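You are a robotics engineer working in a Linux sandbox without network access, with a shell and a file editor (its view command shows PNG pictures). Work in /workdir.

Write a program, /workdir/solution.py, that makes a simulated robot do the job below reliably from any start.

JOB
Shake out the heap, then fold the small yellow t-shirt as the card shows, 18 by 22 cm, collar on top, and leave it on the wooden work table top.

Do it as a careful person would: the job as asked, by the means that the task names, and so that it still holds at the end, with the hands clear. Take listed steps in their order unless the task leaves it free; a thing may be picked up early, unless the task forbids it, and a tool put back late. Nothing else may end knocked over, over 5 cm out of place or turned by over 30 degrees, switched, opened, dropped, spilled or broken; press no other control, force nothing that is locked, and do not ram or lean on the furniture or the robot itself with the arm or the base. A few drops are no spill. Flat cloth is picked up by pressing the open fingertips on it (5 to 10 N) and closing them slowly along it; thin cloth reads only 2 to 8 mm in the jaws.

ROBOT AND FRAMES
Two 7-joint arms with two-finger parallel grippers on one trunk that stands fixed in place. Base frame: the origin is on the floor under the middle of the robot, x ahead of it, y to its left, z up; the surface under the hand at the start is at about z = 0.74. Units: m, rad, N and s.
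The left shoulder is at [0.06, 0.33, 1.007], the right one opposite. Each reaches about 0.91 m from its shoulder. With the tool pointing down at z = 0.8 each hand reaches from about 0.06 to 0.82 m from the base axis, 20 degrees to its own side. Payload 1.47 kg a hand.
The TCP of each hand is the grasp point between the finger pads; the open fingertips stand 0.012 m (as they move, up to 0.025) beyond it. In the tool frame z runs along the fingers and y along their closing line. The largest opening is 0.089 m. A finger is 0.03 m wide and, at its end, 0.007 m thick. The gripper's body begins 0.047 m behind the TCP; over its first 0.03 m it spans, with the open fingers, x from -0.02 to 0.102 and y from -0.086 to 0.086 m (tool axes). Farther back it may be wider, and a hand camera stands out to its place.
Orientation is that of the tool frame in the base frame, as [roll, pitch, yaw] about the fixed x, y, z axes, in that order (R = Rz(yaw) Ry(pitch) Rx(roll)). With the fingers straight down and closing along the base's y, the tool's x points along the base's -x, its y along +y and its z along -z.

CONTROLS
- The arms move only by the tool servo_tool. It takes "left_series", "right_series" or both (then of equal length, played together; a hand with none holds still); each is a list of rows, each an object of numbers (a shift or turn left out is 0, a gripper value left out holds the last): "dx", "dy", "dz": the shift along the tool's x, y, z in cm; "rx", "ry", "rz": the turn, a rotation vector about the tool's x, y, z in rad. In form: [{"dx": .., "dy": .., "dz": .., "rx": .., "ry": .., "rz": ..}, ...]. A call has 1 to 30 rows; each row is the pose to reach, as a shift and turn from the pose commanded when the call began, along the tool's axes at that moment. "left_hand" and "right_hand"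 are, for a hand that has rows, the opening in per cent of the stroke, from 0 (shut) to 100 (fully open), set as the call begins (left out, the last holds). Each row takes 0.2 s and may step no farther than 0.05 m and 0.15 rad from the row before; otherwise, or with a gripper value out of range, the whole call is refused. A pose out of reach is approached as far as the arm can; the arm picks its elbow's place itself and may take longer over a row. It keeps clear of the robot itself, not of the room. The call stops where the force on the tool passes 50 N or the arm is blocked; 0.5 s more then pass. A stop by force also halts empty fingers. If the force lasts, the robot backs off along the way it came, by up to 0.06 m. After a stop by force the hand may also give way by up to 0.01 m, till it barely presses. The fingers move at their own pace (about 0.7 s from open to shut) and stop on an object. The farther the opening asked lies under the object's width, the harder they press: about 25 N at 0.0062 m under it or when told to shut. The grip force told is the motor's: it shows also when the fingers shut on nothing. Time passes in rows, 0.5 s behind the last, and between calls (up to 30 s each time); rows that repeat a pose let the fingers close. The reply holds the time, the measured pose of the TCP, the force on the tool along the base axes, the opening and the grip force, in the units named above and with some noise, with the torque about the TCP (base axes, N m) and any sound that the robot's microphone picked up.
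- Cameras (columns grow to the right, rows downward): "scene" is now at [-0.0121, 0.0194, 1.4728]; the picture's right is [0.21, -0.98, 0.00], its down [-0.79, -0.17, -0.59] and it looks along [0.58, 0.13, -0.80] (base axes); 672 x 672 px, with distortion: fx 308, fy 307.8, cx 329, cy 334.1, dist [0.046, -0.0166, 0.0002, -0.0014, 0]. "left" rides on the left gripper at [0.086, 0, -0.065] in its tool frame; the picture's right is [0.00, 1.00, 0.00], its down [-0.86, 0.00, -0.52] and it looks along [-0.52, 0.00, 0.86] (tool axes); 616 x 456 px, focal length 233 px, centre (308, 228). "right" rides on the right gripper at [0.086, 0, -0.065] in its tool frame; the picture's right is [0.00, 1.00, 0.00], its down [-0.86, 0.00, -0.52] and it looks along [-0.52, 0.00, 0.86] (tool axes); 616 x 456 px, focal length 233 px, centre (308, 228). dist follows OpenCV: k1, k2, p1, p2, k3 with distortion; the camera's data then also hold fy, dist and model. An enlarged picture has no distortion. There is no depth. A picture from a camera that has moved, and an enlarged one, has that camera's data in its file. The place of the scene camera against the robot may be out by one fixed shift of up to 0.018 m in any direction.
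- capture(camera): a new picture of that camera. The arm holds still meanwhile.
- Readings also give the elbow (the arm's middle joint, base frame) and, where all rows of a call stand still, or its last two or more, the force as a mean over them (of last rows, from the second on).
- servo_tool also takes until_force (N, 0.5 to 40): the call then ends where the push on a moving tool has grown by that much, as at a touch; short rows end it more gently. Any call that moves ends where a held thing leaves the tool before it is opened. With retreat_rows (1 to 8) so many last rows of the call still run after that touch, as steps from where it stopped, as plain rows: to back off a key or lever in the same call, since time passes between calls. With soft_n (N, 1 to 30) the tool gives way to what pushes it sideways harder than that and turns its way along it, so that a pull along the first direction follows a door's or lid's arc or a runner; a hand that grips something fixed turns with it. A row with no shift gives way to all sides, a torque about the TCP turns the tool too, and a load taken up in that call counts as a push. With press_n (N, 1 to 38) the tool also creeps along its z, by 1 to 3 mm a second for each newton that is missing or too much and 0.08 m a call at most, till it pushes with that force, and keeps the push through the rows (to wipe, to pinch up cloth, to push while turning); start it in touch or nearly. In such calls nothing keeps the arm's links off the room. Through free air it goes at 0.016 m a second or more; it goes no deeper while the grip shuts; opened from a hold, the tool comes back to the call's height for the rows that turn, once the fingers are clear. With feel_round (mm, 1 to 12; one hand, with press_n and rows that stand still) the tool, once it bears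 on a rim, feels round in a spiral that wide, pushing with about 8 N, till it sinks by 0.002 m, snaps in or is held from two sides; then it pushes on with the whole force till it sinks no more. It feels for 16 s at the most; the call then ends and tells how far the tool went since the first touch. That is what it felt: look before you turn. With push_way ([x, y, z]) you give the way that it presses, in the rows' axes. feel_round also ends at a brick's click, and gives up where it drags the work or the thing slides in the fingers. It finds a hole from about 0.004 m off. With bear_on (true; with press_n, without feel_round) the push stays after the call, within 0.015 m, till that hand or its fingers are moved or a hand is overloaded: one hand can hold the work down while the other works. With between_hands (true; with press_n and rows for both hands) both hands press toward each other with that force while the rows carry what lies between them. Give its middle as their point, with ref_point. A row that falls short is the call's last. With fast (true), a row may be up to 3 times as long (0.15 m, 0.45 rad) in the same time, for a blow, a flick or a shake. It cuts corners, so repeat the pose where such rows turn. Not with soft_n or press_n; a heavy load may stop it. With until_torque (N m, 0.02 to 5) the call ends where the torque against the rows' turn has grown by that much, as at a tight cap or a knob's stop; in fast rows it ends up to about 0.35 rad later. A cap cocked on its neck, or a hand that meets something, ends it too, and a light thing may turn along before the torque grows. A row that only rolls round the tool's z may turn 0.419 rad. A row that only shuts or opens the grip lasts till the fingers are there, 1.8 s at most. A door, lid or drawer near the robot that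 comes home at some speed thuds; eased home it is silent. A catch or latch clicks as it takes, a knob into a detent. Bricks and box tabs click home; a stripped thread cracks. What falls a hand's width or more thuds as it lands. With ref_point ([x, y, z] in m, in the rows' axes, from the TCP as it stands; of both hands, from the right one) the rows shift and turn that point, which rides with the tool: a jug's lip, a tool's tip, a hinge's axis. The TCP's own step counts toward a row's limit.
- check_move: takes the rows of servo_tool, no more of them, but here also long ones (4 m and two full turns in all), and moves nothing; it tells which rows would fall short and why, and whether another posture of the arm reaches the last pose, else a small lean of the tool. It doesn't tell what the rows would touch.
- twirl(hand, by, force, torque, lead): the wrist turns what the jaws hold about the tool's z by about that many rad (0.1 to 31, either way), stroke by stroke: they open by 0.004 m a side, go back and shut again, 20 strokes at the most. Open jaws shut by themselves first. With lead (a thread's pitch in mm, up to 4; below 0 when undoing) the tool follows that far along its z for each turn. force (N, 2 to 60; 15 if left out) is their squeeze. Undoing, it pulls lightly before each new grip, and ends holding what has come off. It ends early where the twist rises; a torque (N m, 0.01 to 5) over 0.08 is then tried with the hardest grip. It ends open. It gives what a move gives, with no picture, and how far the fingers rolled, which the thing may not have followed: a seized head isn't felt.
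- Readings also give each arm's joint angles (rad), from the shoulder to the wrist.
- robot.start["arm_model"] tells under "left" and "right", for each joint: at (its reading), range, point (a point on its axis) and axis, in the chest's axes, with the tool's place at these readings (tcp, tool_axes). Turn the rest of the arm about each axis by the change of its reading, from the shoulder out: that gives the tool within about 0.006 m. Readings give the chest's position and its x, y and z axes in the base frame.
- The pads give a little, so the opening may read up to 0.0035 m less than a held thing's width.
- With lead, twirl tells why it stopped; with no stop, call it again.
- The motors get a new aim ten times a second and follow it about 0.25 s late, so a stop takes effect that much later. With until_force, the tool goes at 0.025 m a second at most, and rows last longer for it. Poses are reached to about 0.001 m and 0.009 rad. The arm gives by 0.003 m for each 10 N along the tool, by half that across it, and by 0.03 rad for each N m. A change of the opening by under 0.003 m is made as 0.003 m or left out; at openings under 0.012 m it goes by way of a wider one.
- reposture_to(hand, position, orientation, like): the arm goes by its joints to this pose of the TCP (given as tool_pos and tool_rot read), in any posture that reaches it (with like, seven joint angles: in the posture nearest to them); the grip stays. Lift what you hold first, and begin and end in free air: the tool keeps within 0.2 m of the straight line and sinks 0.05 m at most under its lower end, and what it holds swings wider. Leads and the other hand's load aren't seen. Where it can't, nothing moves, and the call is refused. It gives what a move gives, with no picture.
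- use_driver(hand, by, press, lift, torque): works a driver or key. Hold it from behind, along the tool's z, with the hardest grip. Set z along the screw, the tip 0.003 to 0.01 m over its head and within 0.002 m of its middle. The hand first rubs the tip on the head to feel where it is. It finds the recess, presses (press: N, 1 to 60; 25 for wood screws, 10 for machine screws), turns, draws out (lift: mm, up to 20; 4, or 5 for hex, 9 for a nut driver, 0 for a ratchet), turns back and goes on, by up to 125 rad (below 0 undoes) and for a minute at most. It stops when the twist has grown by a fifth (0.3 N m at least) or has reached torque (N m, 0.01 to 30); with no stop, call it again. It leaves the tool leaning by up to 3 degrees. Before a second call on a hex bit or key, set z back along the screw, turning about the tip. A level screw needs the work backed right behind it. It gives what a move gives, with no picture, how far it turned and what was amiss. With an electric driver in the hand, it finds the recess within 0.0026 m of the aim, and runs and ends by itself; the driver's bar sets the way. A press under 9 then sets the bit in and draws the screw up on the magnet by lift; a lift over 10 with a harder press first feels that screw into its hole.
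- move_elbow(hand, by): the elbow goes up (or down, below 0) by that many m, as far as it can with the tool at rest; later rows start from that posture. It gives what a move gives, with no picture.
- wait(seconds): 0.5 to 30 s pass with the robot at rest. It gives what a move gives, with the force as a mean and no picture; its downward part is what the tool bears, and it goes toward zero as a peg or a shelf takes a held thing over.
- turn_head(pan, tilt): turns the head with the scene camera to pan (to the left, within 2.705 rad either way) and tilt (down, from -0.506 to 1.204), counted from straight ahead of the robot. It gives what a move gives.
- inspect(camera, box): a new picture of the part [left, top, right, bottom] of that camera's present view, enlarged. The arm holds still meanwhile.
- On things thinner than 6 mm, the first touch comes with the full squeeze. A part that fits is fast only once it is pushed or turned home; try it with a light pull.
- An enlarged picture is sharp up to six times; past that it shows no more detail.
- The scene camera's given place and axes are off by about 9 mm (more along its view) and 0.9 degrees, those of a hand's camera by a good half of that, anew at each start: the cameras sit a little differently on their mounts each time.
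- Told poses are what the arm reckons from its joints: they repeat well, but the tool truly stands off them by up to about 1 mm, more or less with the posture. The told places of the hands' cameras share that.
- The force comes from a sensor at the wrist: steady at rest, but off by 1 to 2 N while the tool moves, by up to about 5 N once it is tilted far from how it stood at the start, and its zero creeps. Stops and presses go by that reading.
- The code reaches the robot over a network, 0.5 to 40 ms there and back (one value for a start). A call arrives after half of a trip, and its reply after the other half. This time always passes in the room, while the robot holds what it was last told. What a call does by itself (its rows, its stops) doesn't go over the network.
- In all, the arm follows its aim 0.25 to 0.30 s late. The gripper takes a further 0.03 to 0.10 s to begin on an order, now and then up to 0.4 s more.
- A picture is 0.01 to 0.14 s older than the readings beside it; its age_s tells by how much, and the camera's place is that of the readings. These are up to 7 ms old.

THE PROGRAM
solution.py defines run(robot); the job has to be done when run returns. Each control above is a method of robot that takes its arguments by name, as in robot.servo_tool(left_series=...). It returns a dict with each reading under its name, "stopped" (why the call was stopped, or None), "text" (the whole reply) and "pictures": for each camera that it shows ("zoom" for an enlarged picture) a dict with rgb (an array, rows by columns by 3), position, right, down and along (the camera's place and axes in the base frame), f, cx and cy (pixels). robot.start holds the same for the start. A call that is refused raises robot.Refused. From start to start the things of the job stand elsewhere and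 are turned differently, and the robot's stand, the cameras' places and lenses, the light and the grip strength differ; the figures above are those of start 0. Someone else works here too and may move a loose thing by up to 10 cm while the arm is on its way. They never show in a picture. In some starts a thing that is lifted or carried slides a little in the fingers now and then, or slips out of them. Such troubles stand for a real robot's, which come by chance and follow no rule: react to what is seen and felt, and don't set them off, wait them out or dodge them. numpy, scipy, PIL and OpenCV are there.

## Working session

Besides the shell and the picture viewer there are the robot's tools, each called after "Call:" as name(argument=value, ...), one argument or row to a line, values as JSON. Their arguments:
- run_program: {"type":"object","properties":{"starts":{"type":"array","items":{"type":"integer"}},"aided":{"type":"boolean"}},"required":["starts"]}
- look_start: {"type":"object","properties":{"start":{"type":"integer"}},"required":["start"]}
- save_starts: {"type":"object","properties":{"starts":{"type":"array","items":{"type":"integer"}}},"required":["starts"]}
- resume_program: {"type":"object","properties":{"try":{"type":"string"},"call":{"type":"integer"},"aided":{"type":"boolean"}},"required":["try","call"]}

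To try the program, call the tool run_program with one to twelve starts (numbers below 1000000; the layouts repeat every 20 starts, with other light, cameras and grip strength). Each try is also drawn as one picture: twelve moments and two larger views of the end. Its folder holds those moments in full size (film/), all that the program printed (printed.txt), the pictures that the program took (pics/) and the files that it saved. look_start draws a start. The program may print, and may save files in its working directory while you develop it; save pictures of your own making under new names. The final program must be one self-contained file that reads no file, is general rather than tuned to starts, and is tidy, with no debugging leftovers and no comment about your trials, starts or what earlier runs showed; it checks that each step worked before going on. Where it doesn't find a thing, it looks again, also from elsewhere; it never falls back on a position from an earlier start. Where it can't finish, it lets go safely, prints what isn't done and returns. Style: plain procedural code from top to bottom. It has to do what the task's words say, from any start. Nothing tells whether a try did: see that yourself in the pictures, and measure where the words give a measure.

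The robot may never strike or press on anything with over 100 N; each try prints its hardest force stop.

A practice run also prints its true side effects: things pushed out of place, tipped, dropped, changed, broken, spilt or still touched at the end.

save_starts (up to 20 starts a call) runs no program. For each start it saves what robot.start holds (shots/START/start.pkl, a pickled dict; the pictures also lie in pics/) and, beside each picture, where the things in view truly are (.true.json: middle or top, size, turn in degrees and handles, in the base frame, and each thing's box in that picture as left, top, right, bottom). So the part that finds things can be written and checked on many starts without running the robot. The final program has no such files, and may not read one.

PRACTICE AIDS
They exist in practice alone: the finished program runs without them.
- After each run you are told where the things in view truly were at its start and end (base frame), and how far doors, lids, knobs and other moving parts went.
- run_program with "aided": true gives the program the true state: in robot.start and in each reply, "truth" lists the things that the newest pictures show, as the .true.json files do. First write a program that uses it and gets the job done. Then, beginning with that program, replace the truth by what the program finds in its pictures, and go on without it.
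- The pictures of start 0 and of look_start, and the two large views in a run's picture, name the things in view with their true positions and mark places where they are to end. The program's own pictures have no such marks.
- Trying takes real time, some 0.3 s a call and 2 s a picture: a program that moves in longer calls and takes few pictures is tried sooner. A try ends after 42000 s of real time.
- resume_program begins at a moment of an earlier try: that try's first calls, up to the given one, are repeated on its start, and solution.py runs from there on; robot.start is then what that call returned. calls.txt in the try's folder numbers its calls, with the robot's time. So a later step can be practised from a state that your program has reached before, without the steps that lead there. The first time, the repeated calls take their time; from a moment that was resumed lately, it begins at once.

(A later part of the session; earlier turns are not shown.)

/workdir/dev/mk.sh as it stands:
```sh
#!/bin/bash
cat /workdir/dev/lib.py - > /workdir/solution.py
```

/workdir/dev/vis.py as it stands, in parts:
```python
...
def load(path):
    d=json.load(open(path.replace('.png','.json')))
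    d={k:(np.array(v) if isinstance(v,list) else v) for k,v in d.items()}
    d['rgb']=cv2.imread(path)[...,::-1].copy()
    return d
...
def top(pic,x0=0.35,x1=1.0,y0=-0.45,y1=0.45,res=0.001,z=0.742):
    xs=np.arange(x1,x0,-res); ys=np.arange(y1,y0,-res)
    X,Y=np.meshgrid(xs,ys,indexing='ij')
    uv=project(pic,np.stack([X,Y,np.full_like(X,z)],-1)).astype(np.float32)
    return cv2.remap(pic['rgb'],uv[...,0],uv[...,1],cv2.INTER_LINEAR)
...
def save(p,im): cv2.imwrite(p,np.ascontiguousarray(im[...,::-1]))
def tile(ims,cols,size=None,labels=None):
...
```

Call:
run_program(
  starts=[1,2,3,4],
  aided=true,
)

```text
start 1: the program ran to its end; ended at 46 s after 46 calls; force stops 0; side effects: none; picture: runs/004_start1/film.png
truly, at the start (base frame, m): wooden work table top top [0.805, -0.105, 0.74], turned -90.0 degrees; small yellow t-shirt middle [0.591, 0.158, 0.774], its own corners (two of the hem, then the upper outer ends) [[0.522, 0.158, 0.742], [0.579, 0.158, 0.741], [0.62, 0.064, 0.741], [0.532, 0.24, 0.745]], the middle of its top edge [0.682, 0.153, 0.741], 20% lying open
truly, at the end (base frame, m): wooden work table top top [0.805, -0.105, 0.74], turned -90.0 degrees; small yellow t-shirt middle [0.591, 0.158, 0.774], its own corners (two of the hem, then the upper outer ends) [[0.522, 0.158, 0.742], [0.579, 0.158, 0.741], [0.62, 0.064, 0.741], [0.532, 0.24, 0.745]], the middle of its top edge [0.682, 0.153, 0.741], 20% lying open; water bottle middle [0.6, 0.61, 0.906], turned 90.0 degrees
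741], [0.62, 0.064, 0.741], [0.532, 0.24, 0.745]], 'lies_open': 0.2, 'neck': [0.682, 0.153, 0.741]}
servo 5 rows 6.6 s real; t 39.5 None []
5 row press t 39.5 | left [0.4994, 0.2199, 0.9995] F [0.0, 0.2, 0.3] w 0.0887 g 0.0 | right [0.5499, -0.2996, 0.7634] F [-3.0, -0.5, 8.3] w 0.0452 g 0.7 None
   truth {'centre': [0.591, 0.158, 0.774], 'top_z': 0.86, 'own_corners': [[0.522, 0.158, 0.742], [0.579, 0.158, 0.741], [0.62, 0.064, 0.741], [0.532, 0.24, 0.745]], 'lies_open': 0.2, 'neck': [0.682, 0.153, 0.741]}
servo 5 rows 11.2 s real; t 41.7 None []
close 5 row press t 41.7 | left [0.4995, 0.2198, 0.9995] F [-0.1, 0.1, 0.1] w 0.0887 g 0.0 | right [0.5502, -0.3, 0.7644] F [-0.7, -0.3, 7.2] w 0.0 g 21.4 None
   truth {'centre': [0.591, 0.158, 0.774], 'top_z': 0.86, 'own_corners': [[0.522, 0.158, 0.742], [0.579, 0.158, 0.741], [0.62, 0.064, 0.741], [0.532, 0.24, 0.745]], 'lies_open': 0.2, 'neck': [0.682, 0.153, 0.741]}
servo 3 rows 9.8 s real; t 44.0 None []
open 3 row t 44.0 | left [0.4996, 0.2198, 0.9994] F [0.0, 0.2, 0.1] w 0.0887 g 0.1 | right [0.5503, -0.3001, 0.7643] F [0.2, 0.1, 0.0] w 0.0447 g 0.1 None
   truth {'centre': [0.591, 0.158, 0.774], 'top_z': 0.86, 'own_corners': [[0.522, 0.158, 0.742], [0.579, 0.158, 0.741], [0.62, 0.064, 0.741], [0.532, 0.24, 0.745]], 'lies_open': 0.2, 'neck': [0.682, 0.153, 0.741]}
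servo 6 rows 7.8 s real; t 45.8 None []
 t 45.8 | left [0.4997, 0.2197, 0.9994] F [0.2, 0.2, 0.1] w 0.0887 g 0.1 | right [0.55, -0.2992, 0.9974] F [0.1, 0.1, -0.4] w 0.0447 g 0.1 None
   truth {'centre': [0.591, 0.158, 0.774], 'top_z': 0.86, 'own_corners': [[0.522, 0.158, 0.742], [0.579, 0.158, 0.741], [0.62, 0.064, 0.741], [0.532, 0.24, 0.745]], 'lies_open': 0.2, 'neck': [0.682, 0.153, 0.741]}
left [0.85  0.15  0.765] 0.7 every row is in reach
left [0.8   0.22  0.765] 0.4 every row is in reach
left [0.8  0.16 1.2 ] 1.0 every row is in reach
left [0.33 0.16 1.2 ] 0.0 every row is in reach
left [0.33 0.23 1.15] 0.5 every row is in reach
left [ 0.45  -0.2    0.765] 0.0 every row is in reach
right [ 0.85  -0.15   0.765] 0.7 every row is in reach
right [ 0.8   -0.22   0.765] 0.4 every row is in reach
right [ 0.8  -0.16  1.2 ] 1.0 every row is in reach
right [ 0.33 -0.16  1.2 ] 0.0 every row is in reach
right [ 0.33 -0.23  1.15] 0.5 every row is in reach
right [0.45  0.2   0.765] 0.0 right hand would fall short: row 1 (row 1: the arm would meet the other arm; short by 0.112 m and 0.0 rad; another posture of the arm reaches the last pose)
end 06:38:27

start 2: the program ran to its end; ended at 41 s after 30 calls; force stops 0; side effects: none; picture: runs/004_start2/film.png
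truly, at the start (base frame, m): wooden work table top top [0.805, -0.105, 0.74], turned -90.0 degrees; small yellow t-shirt middle [0.591, 0.158, 0.774], its own corners (two of the hem, then the upper outer ends) [[0.522, 0.158, 0.742], [0.579, 0.158, 0.741], [0.62, 0.064, 0.741], [0.532, 0.24, 0.745]], the middle of its top edge [0.682, 0.153, 0.741], 20% lying open
truly, at the end (base frame, m): wooden work table top top [0.805, -0.105, 0.74], turned -90.0 degrees; small yellow t-shirt middle [0.829, -0.011, 0.752], its own corners (two of the hem, then the upper outer ends) [[0.691, -0.058, 0.742], [0.736, -0.108, 0.743], [0.839, -0.172, 0.749], [0.83, 0.173, 0.756]], the middle of its top edge [0.754, 0.054, 0.743], 36% lying open; lid middle [0.6, 0.61, 1.01], turned 90.0 degrees; water bottle middle [0.6, 0.61, 0.906], turned 90.0 degrees; fish oil capsule middle [0.32, 0.613, 0.81], turned 2.0 degrees; fish oil capsule middle [0.32, 0.633, 0.81], turned 2.0 degrees; pill dish middle [0.32, 0.63, 0.81], turned 0.0 degrees; fish oil capsule middle [0.32, 0.653, 0.81], turned 2.0 degrees
.219, 1.124]], 'lies_open': 0.29, 'neck': [0.515, 0.096, 1.009]}
servo 4 rows 46.3 s real; t 26.4 None []
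back t 26.4 | left [0.3615, 0.1761, 1.1483] F [-0.4, -16.9, -0.6] w 0.0055 g 28.6 | right [0.3614, -0.1763, 1.149] F [0.9, 16.5, -0.7] w 0.0041 g 28.3 None
   truth {'centre': [0.372, -0.01, 1.104], 'top_z': 1.149, 'own_corners': [[0.287, -0.051, 1.044], [0.338, -0.141, 1.026], [0.361, -0.173, 1.116], [0.368, 0.17, 1.121]], 'lies_open': 0.29, 'neck': [0.384, 0.044, 1.006]}
servo 7 rows 71.8 s real; t 28.4 None []
low t 28.4 | left [0.3608, 0.1786, 0.8622] F [-0.8, -18.7, -0.3] w 0.0055 g 28.2 | right [0.3612, -0.1788, 0.863] F [0.5, 19.0, -0.3] w 0.0041 g 28.1 None
   truth {'centre': [0.371, -0.011, 0.82], 'top_z': 0.863, 'own_corners': [[0.286, -0.052, 0.765], [0.342, -0.144, 0.74], [0.361, -0.176, 0.83], [0.368, 0.173, 0.835]], 'lies_open': 0.29, 'neck': [0.384, 0.042, 0.722]}
servo 12 rows 105.3 s real; t 31.3 None []
dragged t 31.3 | left [0.7976, 0.1733, 0.7884] F [-0.4, -10.7, 0.1] w 0.0053 g 28.2 | right [0.7966, -0.1696, 0.7861] F [0.0, 10.7, 0.7] w 0.0036 g 27.8 None
   truth {'centre': [0.806, -0.007, 0.758], 'top_z': 0.798, 'own_corners': [[0.673, -0.05, 0.749], [0.716, -0.116, 0.747], [0.808, -0.167, 0.758], [0.817, 0.168, 0.767]], 'lies_open': 0.33, 'neck': [0.74, 0.059, 0.745]}
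   truth {'centre': [1.125, -0.017, 0.876], 'size': [0.42, 0.122, 0.271], 'yaw': -91.0, 'tilt': 0, 'foot_top_z': [0.74, 1.011]}
servo 1 rows 34.5 s real; t 32.2 None []
servo 3 rows 108.8 s real; t 35.5 None []
open t 35.5 | left [0.8196, 0.1624, 0.7765] F [-0.1, -0.1, 0.0] w 0.0449 g 0.0 | right [0.8204, -0.1629, 0.7775] F [-0.1, 0.3, 0.4] w 0.0444 g 0.1 None
   truth {'centre': [0.829, -0.011, 0.752], 'top_z': 0.788, 'own_corners': [[0.691, -0.058, 0.742], [0.736, -0.108, 0.743], [0.839, -0.172, 0.749], [0.835, 0.171, 0.756]], 'lies_open': 0.35, 'neck': [0.754, 0.054, 0.743]}
   truth {'centre': [1.125, -0.017, 0.876], 'size': [0.42, 0.122, 0.271], 'yaw': -91.0, 'tilt': 0, 'foot_top_z': [0.74, 1.011]}
servo 2 rows 28.5 s real; t 37.2 None []
servo 10 rows 11.1 s real; t 40.5 None []
away t 40.5 | left [0.5502, 0.3992, 1.0985] F [-0.2, -0.1, -0.1] w 0.0449 g 0.2 | right [0.5504, -0.3988, 1.1011] F [0.0, 0.0, 0.2] w 0.0444 g 0.1 None
   truth {'centre': [0.829, -0.011, 0.752], 'top_z': 0.788, 'own_corners': [[0.691, -0.058, 0.742], [0.736, -0.108, 0.743], [0.839, -0.172, 0.749], [0.83, 0.173, 0.756]], 'lies_open': 0.36, 'neck': [0.754, 0.054, 0.743]}
end 06:50:50

start 3: the program ran to its end; ended at 41 s after 29 calls; force stops 0; side effects: none; picture: runs/004_start3/film.png
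truly, at the start (base frame, m): wooden work table top top [0.805, -0.105, 0.74], turned -90.0 degrees; small yellow t-shirt middle [0.579, 0.152, 0.774], its own corners (two of the hem, then the upper outer ends) [[0.648, 0.152, 0.742], [0.591, 0.152, 0.741], [0.55, 0.246, 0.741], [0.638, 0.07, 0.745]], the middle of its top edge [0.488, 0.157, 0.741], 21% lying open
truly, at the end (base frame, m): wooden work table top top [0.805, -0.105, 0.74], turned -90.0 degrees; small yellow t-shirt middle [0.809, 0.018, 0.751], its own corners (two of the hem, then the upper outer ends) [[0.814, 0.058, 0.741], [0.785, 0.161, 0.749], [0.838, 0.169, 0.761], [0.837, -0.175, 0.744]], the middle of its top edge [0.691, -0.015, 0.742], 46% lying open; lid middle [0.6, 0.61, 1.01], turned 90.0 degrees; water bottle middle [0.6, 0.61, 0.906], turned 90.0 degrees; fish oil capsule middle [0.32, 0.613, 0.81], turned 2.0 degrees; fish oil capsule middle [0.32, 0.633, 0.81], turned 2.0 degrees; pill dish middle [0.32, 0.63, 0.81], turned 0.0 degrees
 [0.501, 0.221, 1.127], [0.52, -0.126, 1.087]], 'lies_open': 0.26, 'neck': [0.484, 0.021, 0.996]}
servo 4 rows 45.6 s real; t 27.8 None []
back t 27.8 | left [0.3617, 0.1756, 1.1483] F [0.3, -7.6, -0.8] w 0.004 g 27.7 | right [0.3613, -0.1761, 1.1494] F [0.2, 8.0, -0.6] w 0.0065 g 7.1 None
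   truth {'centre': [0.357, 0.017, 1.093], 'top_z': 1.145, 'own_corners': [[0.417, 0.057, 1.03], [0.395, 0.146, 1.024], [0.362, 0.17, 1.125], [0.38, -0.176, 1.085]], 'lies_open': 0.27, 'neck': [0.343, -0.029, 0.994]}
servo 7 rows 65.9 s real; t 29.7 None []
low t 29.7 | left [0.3589, 0.177, 0.862] F [-0.2, -8.6, -1.0] w 0.004 g 27.6 | right [0.3603, -0.1774, 0.861] F [-0.2, 9.5, -0.5] w 0.0068 g 7.8 None
   truth {'centre': [0.354, 0.017, 0.807], 'top_z': 0.858, 'own_corners': [[0.419, 0.058, 0.748], [0.392, 0.146, 0.738], [0.359, 0.171, 0.839], [0.378, -0.176, 0.796]], 'lies_open': 0.28, 'neck': [0.34, -0.029, 0.707]}
servo 12 rows 97.7 s real; t 32.9 None []
dragged t 32.9 | left [0.7985, 0.1735, 0.7886] F [0.5, -6.4, -0.4] w 0.004 g 27.7 | right [0.7983, -0.1762, 0.7906] F [-0.4, 7.5, -0.1] w 0.0065 g 6.5 None
   truth {'centre': [0.788, 0.019, 0.759], 'top_z': 0.801, 'own_corners': [[0.8, 0.06, 0.741], [0.772, 0.166, 0.75], [0.809, 0.168, 0.768], [0.82, -0.166, 0.742]], 'lies_open': 0.39, 'neck': [0.676, -0.013, 0.742]}
   truth {'centre': [1.067, -0.035, 0.876], 'size': [0.42, 0.122, 0.271], 'yaw': -96.0, 'tilt': 0, 'foot_top_z': [0.74, 1.011]}
servo 1 rows 28.0 s real; t 33.7 None []
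servo 3 rows 85.6 s real; t 36.3 None []
open t 36.3 | left [0.821, 0.1701, 0.7756] F [0.6, 0.4, -0.2] w 0.0441 g 0.1 | right [0.8207, -0.1723, 0.7758] F [0.1, -0.2, 2.8] w 0.0448 g 0.5 None
   truth {'centre': [0.809, 0.017, 0.751], 'top_z': 0.79, 'own_corners': [[0.814, 0.058, 0.741], [0.786, 0.161, 0.749], [0.837, 0.159, 0.765], [0.837, -0.175, 0.743]], 'lies_open': 0.46, 'neck': [0.691, -0.015, 0.742]}
   truth {'centre': [1.067, -0.035, 0.876], 'size': [0.42, 0.122, 0.271], 'yaw': -96.0, 'tilt': 0, 'foot_top_z': [0.74, 1.011]}
servo 2 rows 23.9 s real; t 38.0 None []
servo 10 rows 9.9 s real; t 40.7 None []
away t 40.7 | left [0.5514, 0.4, 1.1015] F [-0.1, 0.2, -0.1] w 0.0441 g 0.0 | right [0.5498, -0.399, 1.1009] F [-0.3, 0.4, 0.1] w 0.0448 g 0.0 None
   truth {'centre': [0.809, 0.018, 0.751], 'top_z': 0.79, 'own_corners': [[0.814, 0.058, 0.741], [0.785, 0.161, 0.749], [0.838, 0.169, 0.761], [0.837, -0.175, 0.744]], 'lies_open': 0.46, 'neck': [0.691, -0.015, 0.742]}
end 06:51:10

start 4: the program ran to its end; ended at 40 s after 31 calls; force stops 0; side effects: none; picture: runs/004_start4/film.png
truly, at the start (base frame, m): wooden work table top top [0.805, -0.105, 0.74], turned -90.0 degrees; small yellow t-shirt middle [0.579, 0.152, 0.774], its own corners (two of the hem, then the upper outer ends) [[0.648, 0.152, 0.742], [0.591, 0.152, 0.741], [0.55, 0.246, 0.741], [0.638, 0.07, 0.745]], the middle of its top edge [0.488, 0.157, 0.741], 21% lying open
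truly, at the end (base frame, m): wooden work table top top [0.805, -0.105, 0.74], turned -90.0 degrees; small yellow t-shirt middle [0.801, 0.011, 0.755], its own corners (two of the hem, then the upper outer ends) [[0.717, 0.051, 0.742], [0.781, 0.096, 0.751], [0.838, 0.171, 0.766], [0.841, -0.181, 0.748]], the middle of its top edge [0.709, -0.021, 0.742], 32% lying open; lid middle [0.6, 0.61, 1.01], turned 90.0 degrees; water bottle middle [0.6, 0.61, 0.906], turned 90.0 degrees; fish oil capsule middle [0.32, 0.613, 0.81], turned 2.0 degrees; fish oil capsule middle [0.32, 0.633, 0.81], turned 2.0 degrees; pill dish middle [0.32, 0.63, 0.81], turned 0.0 degrees; fish oil capsule middle [0.32, 0.653, 0.81], turned 2.0 degrees
.227, 1.131], [0.5, -0.132, 1.129]], 'lies_open': 0.16, 'neck': [0.499, 0.024, 1.001]}
servo 4 rows 52.8 s real; t 27.8 None []
back t 27.8 | left [0.361, 0.1767, 1.1485] F [-0.4, -4.1, -0.7] w 0.0066 g 21.3 | right [0.3606, -0.1745, 1.1483] F [0.0, 4.0, -0.7] w 0.0077 g 16.3 None
   truth {'centre': [0.355, 0.012, 1.098], 'top_z': 1.149, 'own_corners': [[0.384, 0.053, 1.004], [0.373, 0.097, 1.055], [0.361, 0.179, 1.129], [0.362, -0.181, 1.126]], 'lies_open': 0.15, 'neck': [0.353, -0.024, 0.998]}
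servo 7 rows 72.7 s real; t 29.8 None []
low t 29.8 | left [0.36, 0.1745, 0.8618] F [0.1, -4.1, -0.5] w 0.0066 g 21.3 | right [0.3595, -0.1766, 0.8616] F [0.5, 3.6, -0.6] w 0.0077 g 15.2 None
   truth {'centre': [0.353, 0.01, 0.812], 'top_z': 0.863, 'own_corners': [[0.38, 0.05, 0.717], [0.369, 0.095, 0.768], [0.36, 0.177, 0.842], [0.36, -0.183, 0.839]], 'lies_open': 0.15, 'neck': [0.35, -0.026, 0.712]}
servo 12 rows 111.1 s real; t 32.7 None []
dragged t 32.7 | left [0.7998, 0.1731, 0.7924] F [0.0, -3.6, 0.2] w 0.0066 g 20.6 | right [0.7995, -0.1736, 0.7905] F [0.6, 2.8, 0.5] w 0.0073 g 15.5 None
   truth {'centre': [0.782, 0.011, 0.763], 'top_z': 0.799, 'own_corners': [[0.706, 0.051, 0.742], [0.767, 0.096, 0.751], [0.809, 0.176, 0.774], [0.81, -0.18, 0.771]], 'lies_open': 0.27, 'neck': [0.696, -0.023, 0.742]}
   truth {'centre': [1.067, -0.063, 0.876], 'size': [0.42, 0.122, 0.271], 'yaw': -91.0, 'tilt': 0, 'foot_top_z': [0.74, 1.011]}
servo 1 rows 32.2 s real; t 33.5 None []
servo 3 rows 97.9 s real; t 36.2 None []
open t 36.2 | left [0.8203, 0.1729, 0.7742] F [-0.7, -0.2, 2.6] w 0.0448 g 0.0 | right [0.8213, -0.1755, 0.7759] F [-0.4, -0.2, 2.6] w 0.0448 g 0.1 None
   truth {'centre': [0.801, 0.01, 0.755], 'top_z': 0.797, 'own_corners': [[0.717, 0.051, 0.742], [0.781, 0.096, 0.751], [0.836, 0.171, 0.765], [0.841, -0.182, 0.748]], 'lies_open': 0.32, 'neck': [0.709, -0.022, 0.742]}
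   truth {'centre': [1.067, -0.063, 0.876], 'size': [0.42, 0.122, 0.271], 'yaw': -91.0, 'tilt': 0, 'foot_top_z': [0.74, 1.011]}
servo 2 rows 20.3 s real; t 37.1 None []
servo 12 rows 10.3 s real; t 40.1 None []
away t 40.1 | left [0.5499, 0.3993, 1.1] F [0.1, 0.1, -0.6] w 0.0448 g 0.0 | right [0.5503, -0.4007, 1.1005] F [-0.1, -0.1, -0.8] w 0.0444 g 0.0 None
   truth {'centre': [0.801, 0.011, 0.755], 'top_z': 0.797, 'own_corners': [[0.717, 0.051, 0.742], [0.781, 0.096, 0.751], [0.838, 0.171, 0.766], [0.841, -0.181, 0.748]], 'lies_open': 0.32, 'neck': [0.709, -0.021, 0.742]}
end 06:51:07
```

```bash
cd /workdir; grep -v truth runs/004_start1/printed.txt | grep -E "^(left|right|above|pressed|start|1 row|5 row|close|open)" | sed -E 's/\| left.*\| right/R/' | cut -c1-150 | head -32; grep -v truth runs/004_start2/printed.txt | head -32 | cut -c1-200; ls runs/004_start2/pics | grep png
```

```text
start 1 06:34:56
left 4.0 [0.286, -0.075, -0.04, 2.03, -0.003, 1.185, 0.246]
right 7.5 [0.19, -0.072, 0.054, 2.028, 0.002, 1.189, 0.243]
above t 11.8 R [0.5502, -0.2996, 0.7752] F [0.0, 0.1, 0.0] w 0.0887 g 0.1 None
pressed 100 t 13.5 R [0.55, -0.2998, 0.7608] F [-0.3, -0.1, 0.1] w 0.0887 g 0.1 None
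pressed 100 t 14.7 R [0.5505, -0.2997, 0.7532] F [0.1, 0.0, 0.7] w 0.0887 g 0.1 None
above t 16.0 R [0.5489, -0.2996, 0.7745] F [0.2, 0.2, -0.4] w 0.0668 g 0.1 None
pressed 75 t 17.8 R [0.5496, -0.3, 0.7597] F [-0.1, 0.0, 0.8] w 0.0668 g 0.6 None
pressed 75 t 18.9 R [0.5497, -0.2999, 0.7594] F [-3.3, -0.2, 6.3] w 0.0675 g 2.0 None
above t 20.3 R [0.5492, -0.2995, 0.7718] F [0.2, -0.5, 0.1] w 0.0445 g 0.0 None
pressed 50 t 22.0 R [0.5492, -0.2997, 0.7635] F [-3.1, -0.2, 7.1] w 0.0447 g 0.1 None
pressed 50 t 23.2 R [0.5492, -0.2997, 0.7635] F [-2.1, -0.2, 5.2] w 0.0445 g 0.0 None
above t 24.5 R [0.5502, -0.2998, 0.7726] F [-0.2, -0.2, 0.2] w 0.026 g 0.3 None
pressed 30 t 26.3 R [0.5503, -0.3, 0.7651] F [-3.0, -0.3, 6.8] w 0.026 g 0.3 None
pressed 30 t 27.4 R [0.5503, -0.3, 0.7651] F [-2.0, -0.2, 5.1] w 0.0265 g 0.3 None
above t 28.8 R [0.5498, -0.3, 0.7723] F [-0.1, 0.0, 0.2] w 0.0135 g 0.0 None
pressed 15 t 30.5 R [0.5499, -0.3002, 0.7653] F [-1.5, -0.2, 5.8] w 0.0135 g 0.0 None
pressed 15 t 31.6 R [0.5499, -0.3002, 0.7652] F [-1.5, -0.2, 5.8] w 0.0135 g 0.1 None
above t 33.0 R [0.5496, -0.3004, 0.7722] F [-0.1, 0.1, -0.3] w 0.0 g 22.0 None
pressed 0 t 34.7 R [0.5498, -0.3004, 0.7644] F [-2.9, -0.1, 6.9] w 0.0 g 22.4 None
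pressed 0 t 35.9 R [0.5498, -0.3004, 0.7644] F [-2.3, -0.1, 4.8] w 0.0 g 21.8 None
left_tool_pos: [0.4995, 0.2198, 0.9995]
left_tool_rot: [-3.141, 0.0, -0.002]
left_wrist_force: [0.0, 0.1, 0.0]
left_mean force: [-0.04, 0.19, 0.13]
left_torque: [-0.01, 0.01, 0.0]
left_grip_width: 0.0887
left_grasp_force: 0.2
left_joint angles: [0.286, -0.075, -0.038, 2.03, -0.003, 1.185, 0.246]
left_elbow: [0.0897, 0.323, 1.303]
right_tool_pos: [0.5498, -0.3004, 0.7644]
right_tool_rot: [-3.141, -0.002, -0.002]
start 2 06:34:56
left 4.0 [0.41, -0.075, -0.161, 2.028, -0.012, 1.185, 0.258]
right 8.0 [0.297, -0.075, -0.052, 2.03, 0.0, 1.183, 0.243]
servo 8 rows 7.5 s real; t 11.4 None []
over t 11.4 | left [0.5317, 0.2355, 0.8997] F [0.0, -0.1, 0.0] w 0.0439 g 0.1 | right [0.6205, 0.0684, 0.8977] F [0.2, 0.2, -0.5] w 0.0449 g 0.1 None
servo 3 rows 47.5 s real; t 13.2 None []
near t 13.2 | left [0.5322, 0.235, 0.7802] F [-0.1, 0.2, -0.1] w 0.0439 g 0.0 | right [0.6206, 0.0695, 0.7823] F [-0.3, -0.1, 0.2] w 0.0449 g 0.0 None
servo 5 rows 54.2 s real; t 14.8 None []
pressed t 14.8 | left [0.5335, 0.2327, 0.7709] F [-0.5, 1.3, 5.9] w 0.0444 g 0.8 | right [0.6219, 0.0734, 0.7715] F [-0.2, -0.6, 4.5] w 0.0449 g 0.5 None
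servo 3 rows 75.6 s real; t 17.1 None []
closing t 17.1 | left [0.5336, 0.2322, 0.7683] F [-0.2, 1.1, 6.9] w 0.0221 g 0.7 | right [0.6226, 0.0748, 0.77] F [-0.8, -1.1, 6.8] w 0.0221 g 0.1 None
servo 3 rows 85.4 s real; t 19.2 None []
closing t 19.2 | left [0.5333, 0.2318, 0.7682] F [-0.4, 0.1, 7.7] w 0.0053 g 27.9 | right [0.6229, 0.0772, 0.7694] F [-0.8, 0.3, 7.7] w 0.0041 g 28.3 None
servo 10 rows 85.4 s real; t 21.8 None []
up t 21.8 | left [0.5513, 0.2494, 1.1456] F [0.1, -2.1, -1.0] w 0.0053 g 27.7 | right [0.5484, -0.0485, 1.1444] F [0.1, 2.0, -0.7] w 0.0036 g 27.3 None
servo 4 rows 52.5 s real; t 23.1 None []
half 0.180 t 23.1 | left [0.4984, 0.2221, 1.1509] F [-0.5, -12.6, -0.3] w 0.0053 g 27.7 | right [0.4986, -0.1226, 1.1505] F [0.5, 12.9, -0.6] w 0.0041 g 28.1 None
servo 7 rows 74.5 s real; t 25.1 None []
shaken t 25.1 | left [0.4999, 0.2245, 1.1511] F [-0.7, -14.4, 0.5] w 0.0055 g 27.8 | right [0.4993, -0.1245, 1.1513] F [0.4, 14.2, -0.2] w 0.0041 g 28.2 None
servo 4 rows 46.3 s real; t 26.4 None []
back t 26.4 | left [0.3615, 0.1761, 1.1483] F [-0.4, -16.9, -0.6] w 0.0055 g 28.6 | right [0.3614, -0.1763, 1.149] F [0.9, 16.5, -0.7] w 0.0041 g 28.3 None
servo 7 rows 71.8 s real; t 28.4 None []
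low t 28.4 | left [0.3608, 0.1786, 0.8622] F [-0.8, -18.7, -0.3] w 0.0055 g 28.2 | right [0.3612, -0.1788, 0.863] F [0.5, 19.0, -0.3] w 0.0041 g 28.1 None
servo 12 rows 105.3 s real; t 31.3 None []
dragged t 31.3 | left [0.7976, 0.1733, 0.7884] F [-0.4, -10.7, 0.1] w 0.0053 g 28.2 | right [0.7966, -0.1696, 0.7861] F [0.0, 10.7, 0.7] w 0.0036 g 27.8 None
servo 1 rows 34.5 s real; t 32.2 None []
servo 3 rows 108.8 s real; t 35.5 None []
open t 35.5 | left [0.8196, 0.1624, 0.7765] F [-0.1, -0.1, 0.0] w 0.0449 g 0.0 | right [0.8204, -0.1629, 0.7775] F [-0.1, 0.3, 0.4] w 0.0444 g 0.1 None
servo 2 rows 28.5 s real; t 37.2 None []
servo 10 rows 11.1 s real; t 40.5 None []
away t 40.5 | left [0.5502, 0.3992, 1.0985] F [-0.2, -0.1, -0.1] w 0.0449 g 0.2 | right [0.5504, -0.3988, 1.1011] F [0.0, 0.0, 0.2] w 0.0444 g 0.1 None
end 06:50:50
000_left.png
000_right.png
000_scene.png
005_scene.png
010_left.png
011_right.png
014_left.png
015_right.png
018_zoom.png
020_zoom.png
022_zoom.png
027_zoom.png
033_zoom.png
034_left.png
036_right.png
```

```bash
cd /workdir; cat > dev/sheet.py <<'E'
import sys,glob; sys.path.insert(0,'/workdir/dev')
from vis import *
import argparse
a=argparse.ArgumentParser(); a.add_argument('pats',nargs='+'); a.add_argument('-c',type=int,default=4); a.add_argument('-s',type=int,default=400); a.add_argument('-o',default='/workdir/tmp/a.png'); a=a.parse_args()
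fs=[f for p in a.pats for f in sorted(glob.glob(p))]
save(a.o,tile([cv2.imread(f)[...,::-1] for f in fs],a.c,a.s,[f.replace('runs/','').replace('pics/','').replace('start','s')[:-4] for f in fs]))
E
python3 dev/sheet.py 'runs/004_start[234]/pics/*zoom.png' -c 5 -s 360
```

```text
(no output)
```

View /workdir/tmp/a.png

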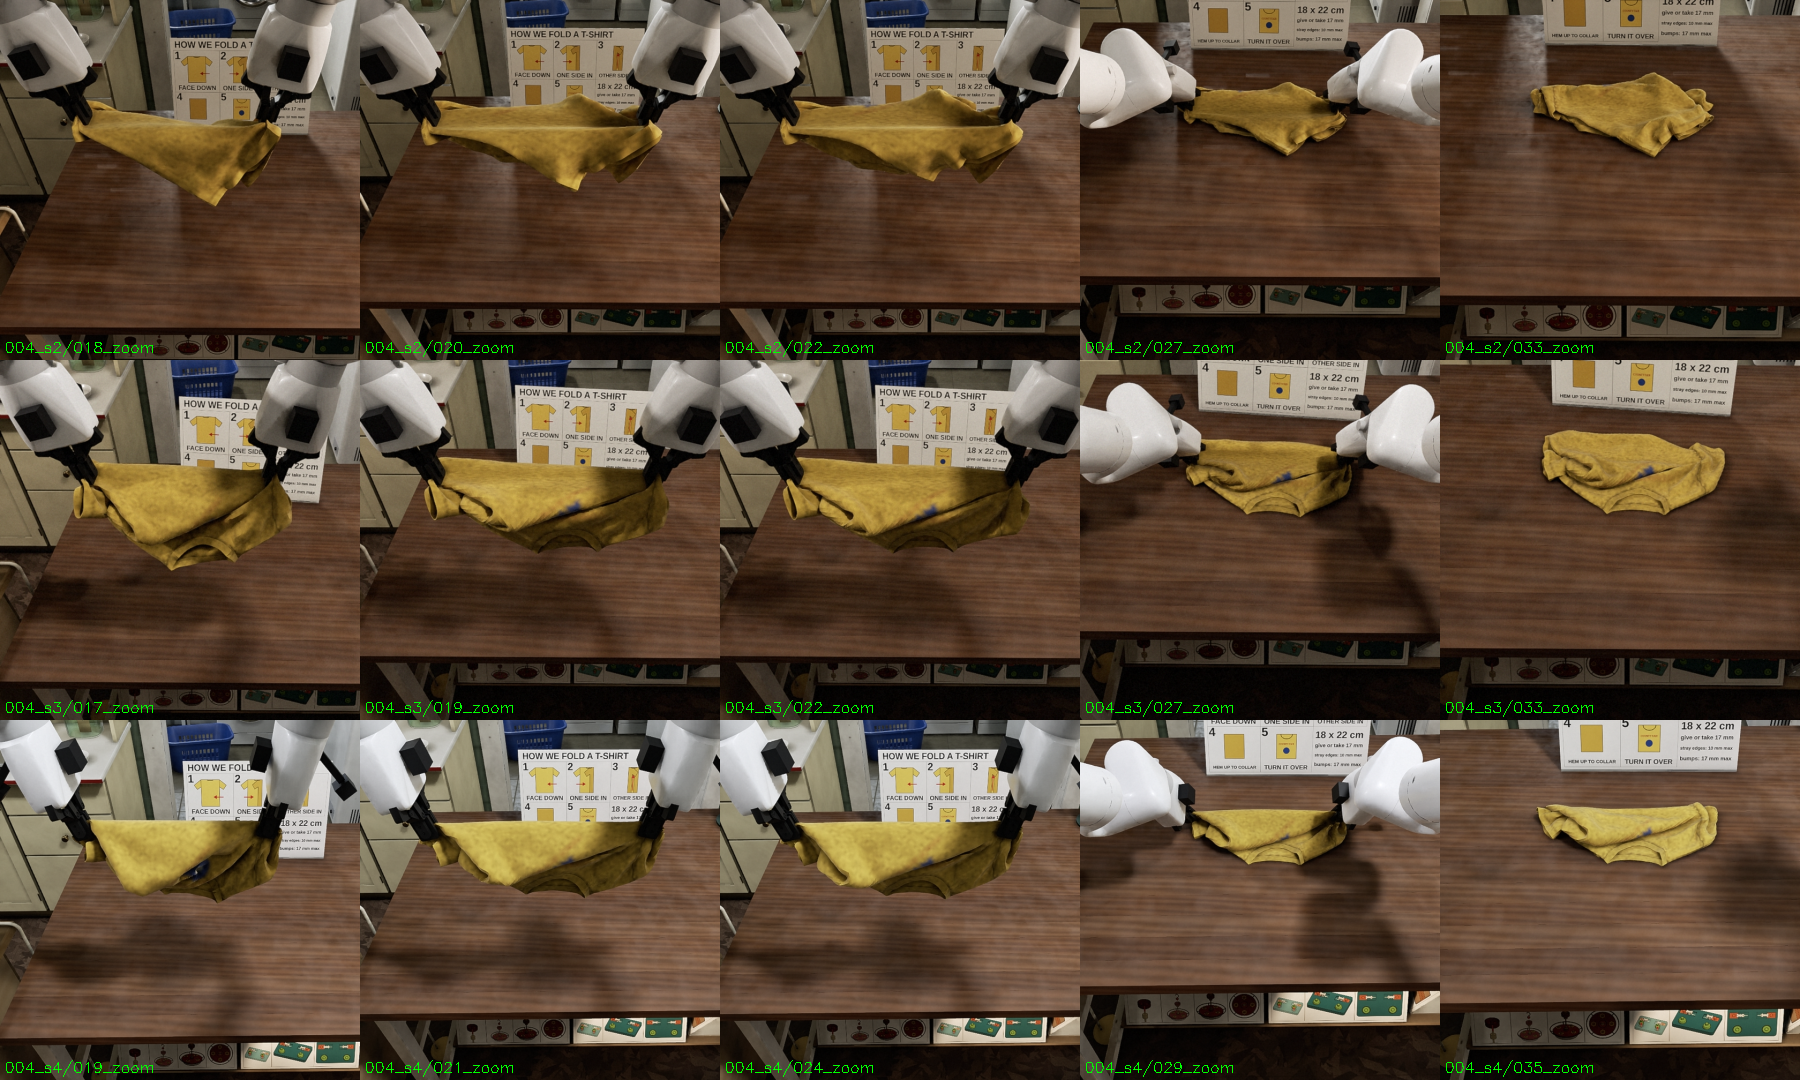

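```bash
cd /workdir; ls runs/004_start1/pics | grep png | tr '\n' ' '; python3 dev/sheet.py 'runs/004_start2/pics/01[0-5]_*t.png' 'runs/004_start2/pics/005_scene.png' 'runs/004_start1/pics/0[0-9][1-9]_right.png' -c 3 -s 500
python3 - <<'E'
import sys; sys.path.insert(0,'dev')
from vis import *
import pickle
for i in range(20):
    s=pickle.load(open(f'shots/{i}/start.pkl','rb')); o=[]
    for c in ('scene','left','right'):
        im=top(s['pictures'][c],0.45,0.75,-0.3,0.3,0.003).astype(float).reshape(-1,3); im=im[im.sum(1)>60]
        q=(im[:,1]-im[:,2])/(im[:,0]+8)
        y=q>0.36; w=(q<0.3)&(im[:,0]>im[:,1]*1.15)
        o.append('%s Y%s W%s'%(c[0],np.round(np.percentile(q[y],[5,50]),2) if y.sum()>30 else None,np.round(np.percentile(q[w],[50,99]),2)))
    print(i,*o)
E
```

```text
000_left.png 000_right.png 000_scene.png 005_scene.png 006_left.png 007_right.png 013_right.png 021_right.png 033_right.png 0 s Y[0.37 0.44] W[0.19 0.27] l Y[0.38 0.45] W[0.2  0.26] r Y[0.38 0.44] W[0.21 0.26]
1 s Y[0.38 0.45] W[0.2  0.27] l Y[0.38 0.45] W[0.19 0.25] r Y[0.38 0.45] W[0.21 0.26]
2 s Y[0.37 0.43] W[0.2  0.28] l Y[0.38 0.43] W[0.2  0.28] r Y[0.37 0.42] W[0.21 0.27]
3 s Y[0.37 0.43] W[0.2  0.28] l Y[0.38 0.44] W[0.19 0.27] r Y[0.38 0.44] W[0.18 0.26]
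4 s Y[0.37 0.43] W[0.16 0.27] l Y[0.37 0.43] W[0.16 0.24] r Y[0.37 0.43] W[0.17 0.25]
5 s Y[0.38 0.45] W[0.2  0.27] l Y[0.38 0.44] W[0.2  0.27] r Y[0.38 0.45] W[0.2  0.26]
6 s Y[0.37 0.44] W[0.18 0.25] l Y[0.38 0.44] W[0.16 0.24] r Y[0.38 0.44] W[0.18 0.26]
7 s Y[0.37 0.43] W[0.19 0.27] l Y[0.38 0.44] W[0.19 0.26] r Y[0.38 0.43] W[0.18 0.24]
8 s Y[0.37 0.43] W[0.2  0.27] l Y[0.39 0.44] W[0.18 0.24] r Y[0.38 0.44] W[0.18 0.25]
9 s Y[0.38 0.45] W[0.21 0.27] l Y[0.39 0.45] W[0.19 0.24] r Y[0.38 0.45] W[0.18 0.25]
10 s Y[0.38 0.44] W[0.21 0.28] l Y[0.38 0.45] W[0.21 0.28] r Y[0.39 0.45] W[0.21 0.26]
11 s Y[0.37 0.43] W[0.16 0.27] l Y[0.37 0.44] W[0.16 0.25] r Y[0.37 0.43] W[0.15 0.26]
12 s Y[0.37 0.43] W[0.16 0.25] l Y[0.37 0.43] W[0.15 0.24] r Y[0.37 0.41] W[0.16 0.27]
13 s Y[0.38 0.45] W[0.19 0.26] l Y[0.37 0.43] W[0.18 0.26] r Y[0.38 0.44] W[0.17 0.25]
14 s Y[0.38 0.43] W[0.19 0.26] l Y[0.38 0.45] W[0.18 0.24] r Y[0.38 0.44] W[0.18 0.24]
15 s Y[0.37 0.44] W[0.19 0.27] l Y[0.38 0.44] W[0.18 0.26] r Y[0.38 0.43] W[0.17 0.26]
16 s Y[0.38 0.45] W[0.19 0.27] l Y[0.38 0.45] W[0.18 0.25] r Y[0.38 0.44] W[0.18 0.26]
17 s Y[0.37 0.42] W[0.18 0.27] l Y[0.37 0.43] W[0.17 0.25] r Y[0.37 0.42] W[0.17 0.27]
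18 s Y[0.37 0.44] W[0.19 0.28] l Y[0.38 0.46] W[0.17 0.26] r Y[0.38 0.44] W[0.15 0.22]
19 s Y[0.38 0.44] W[0.18 0.26] l Y[0.38 0.45] W[0.18 0.23] r Y[0.38 0.44] W[0.16 0.24]
```

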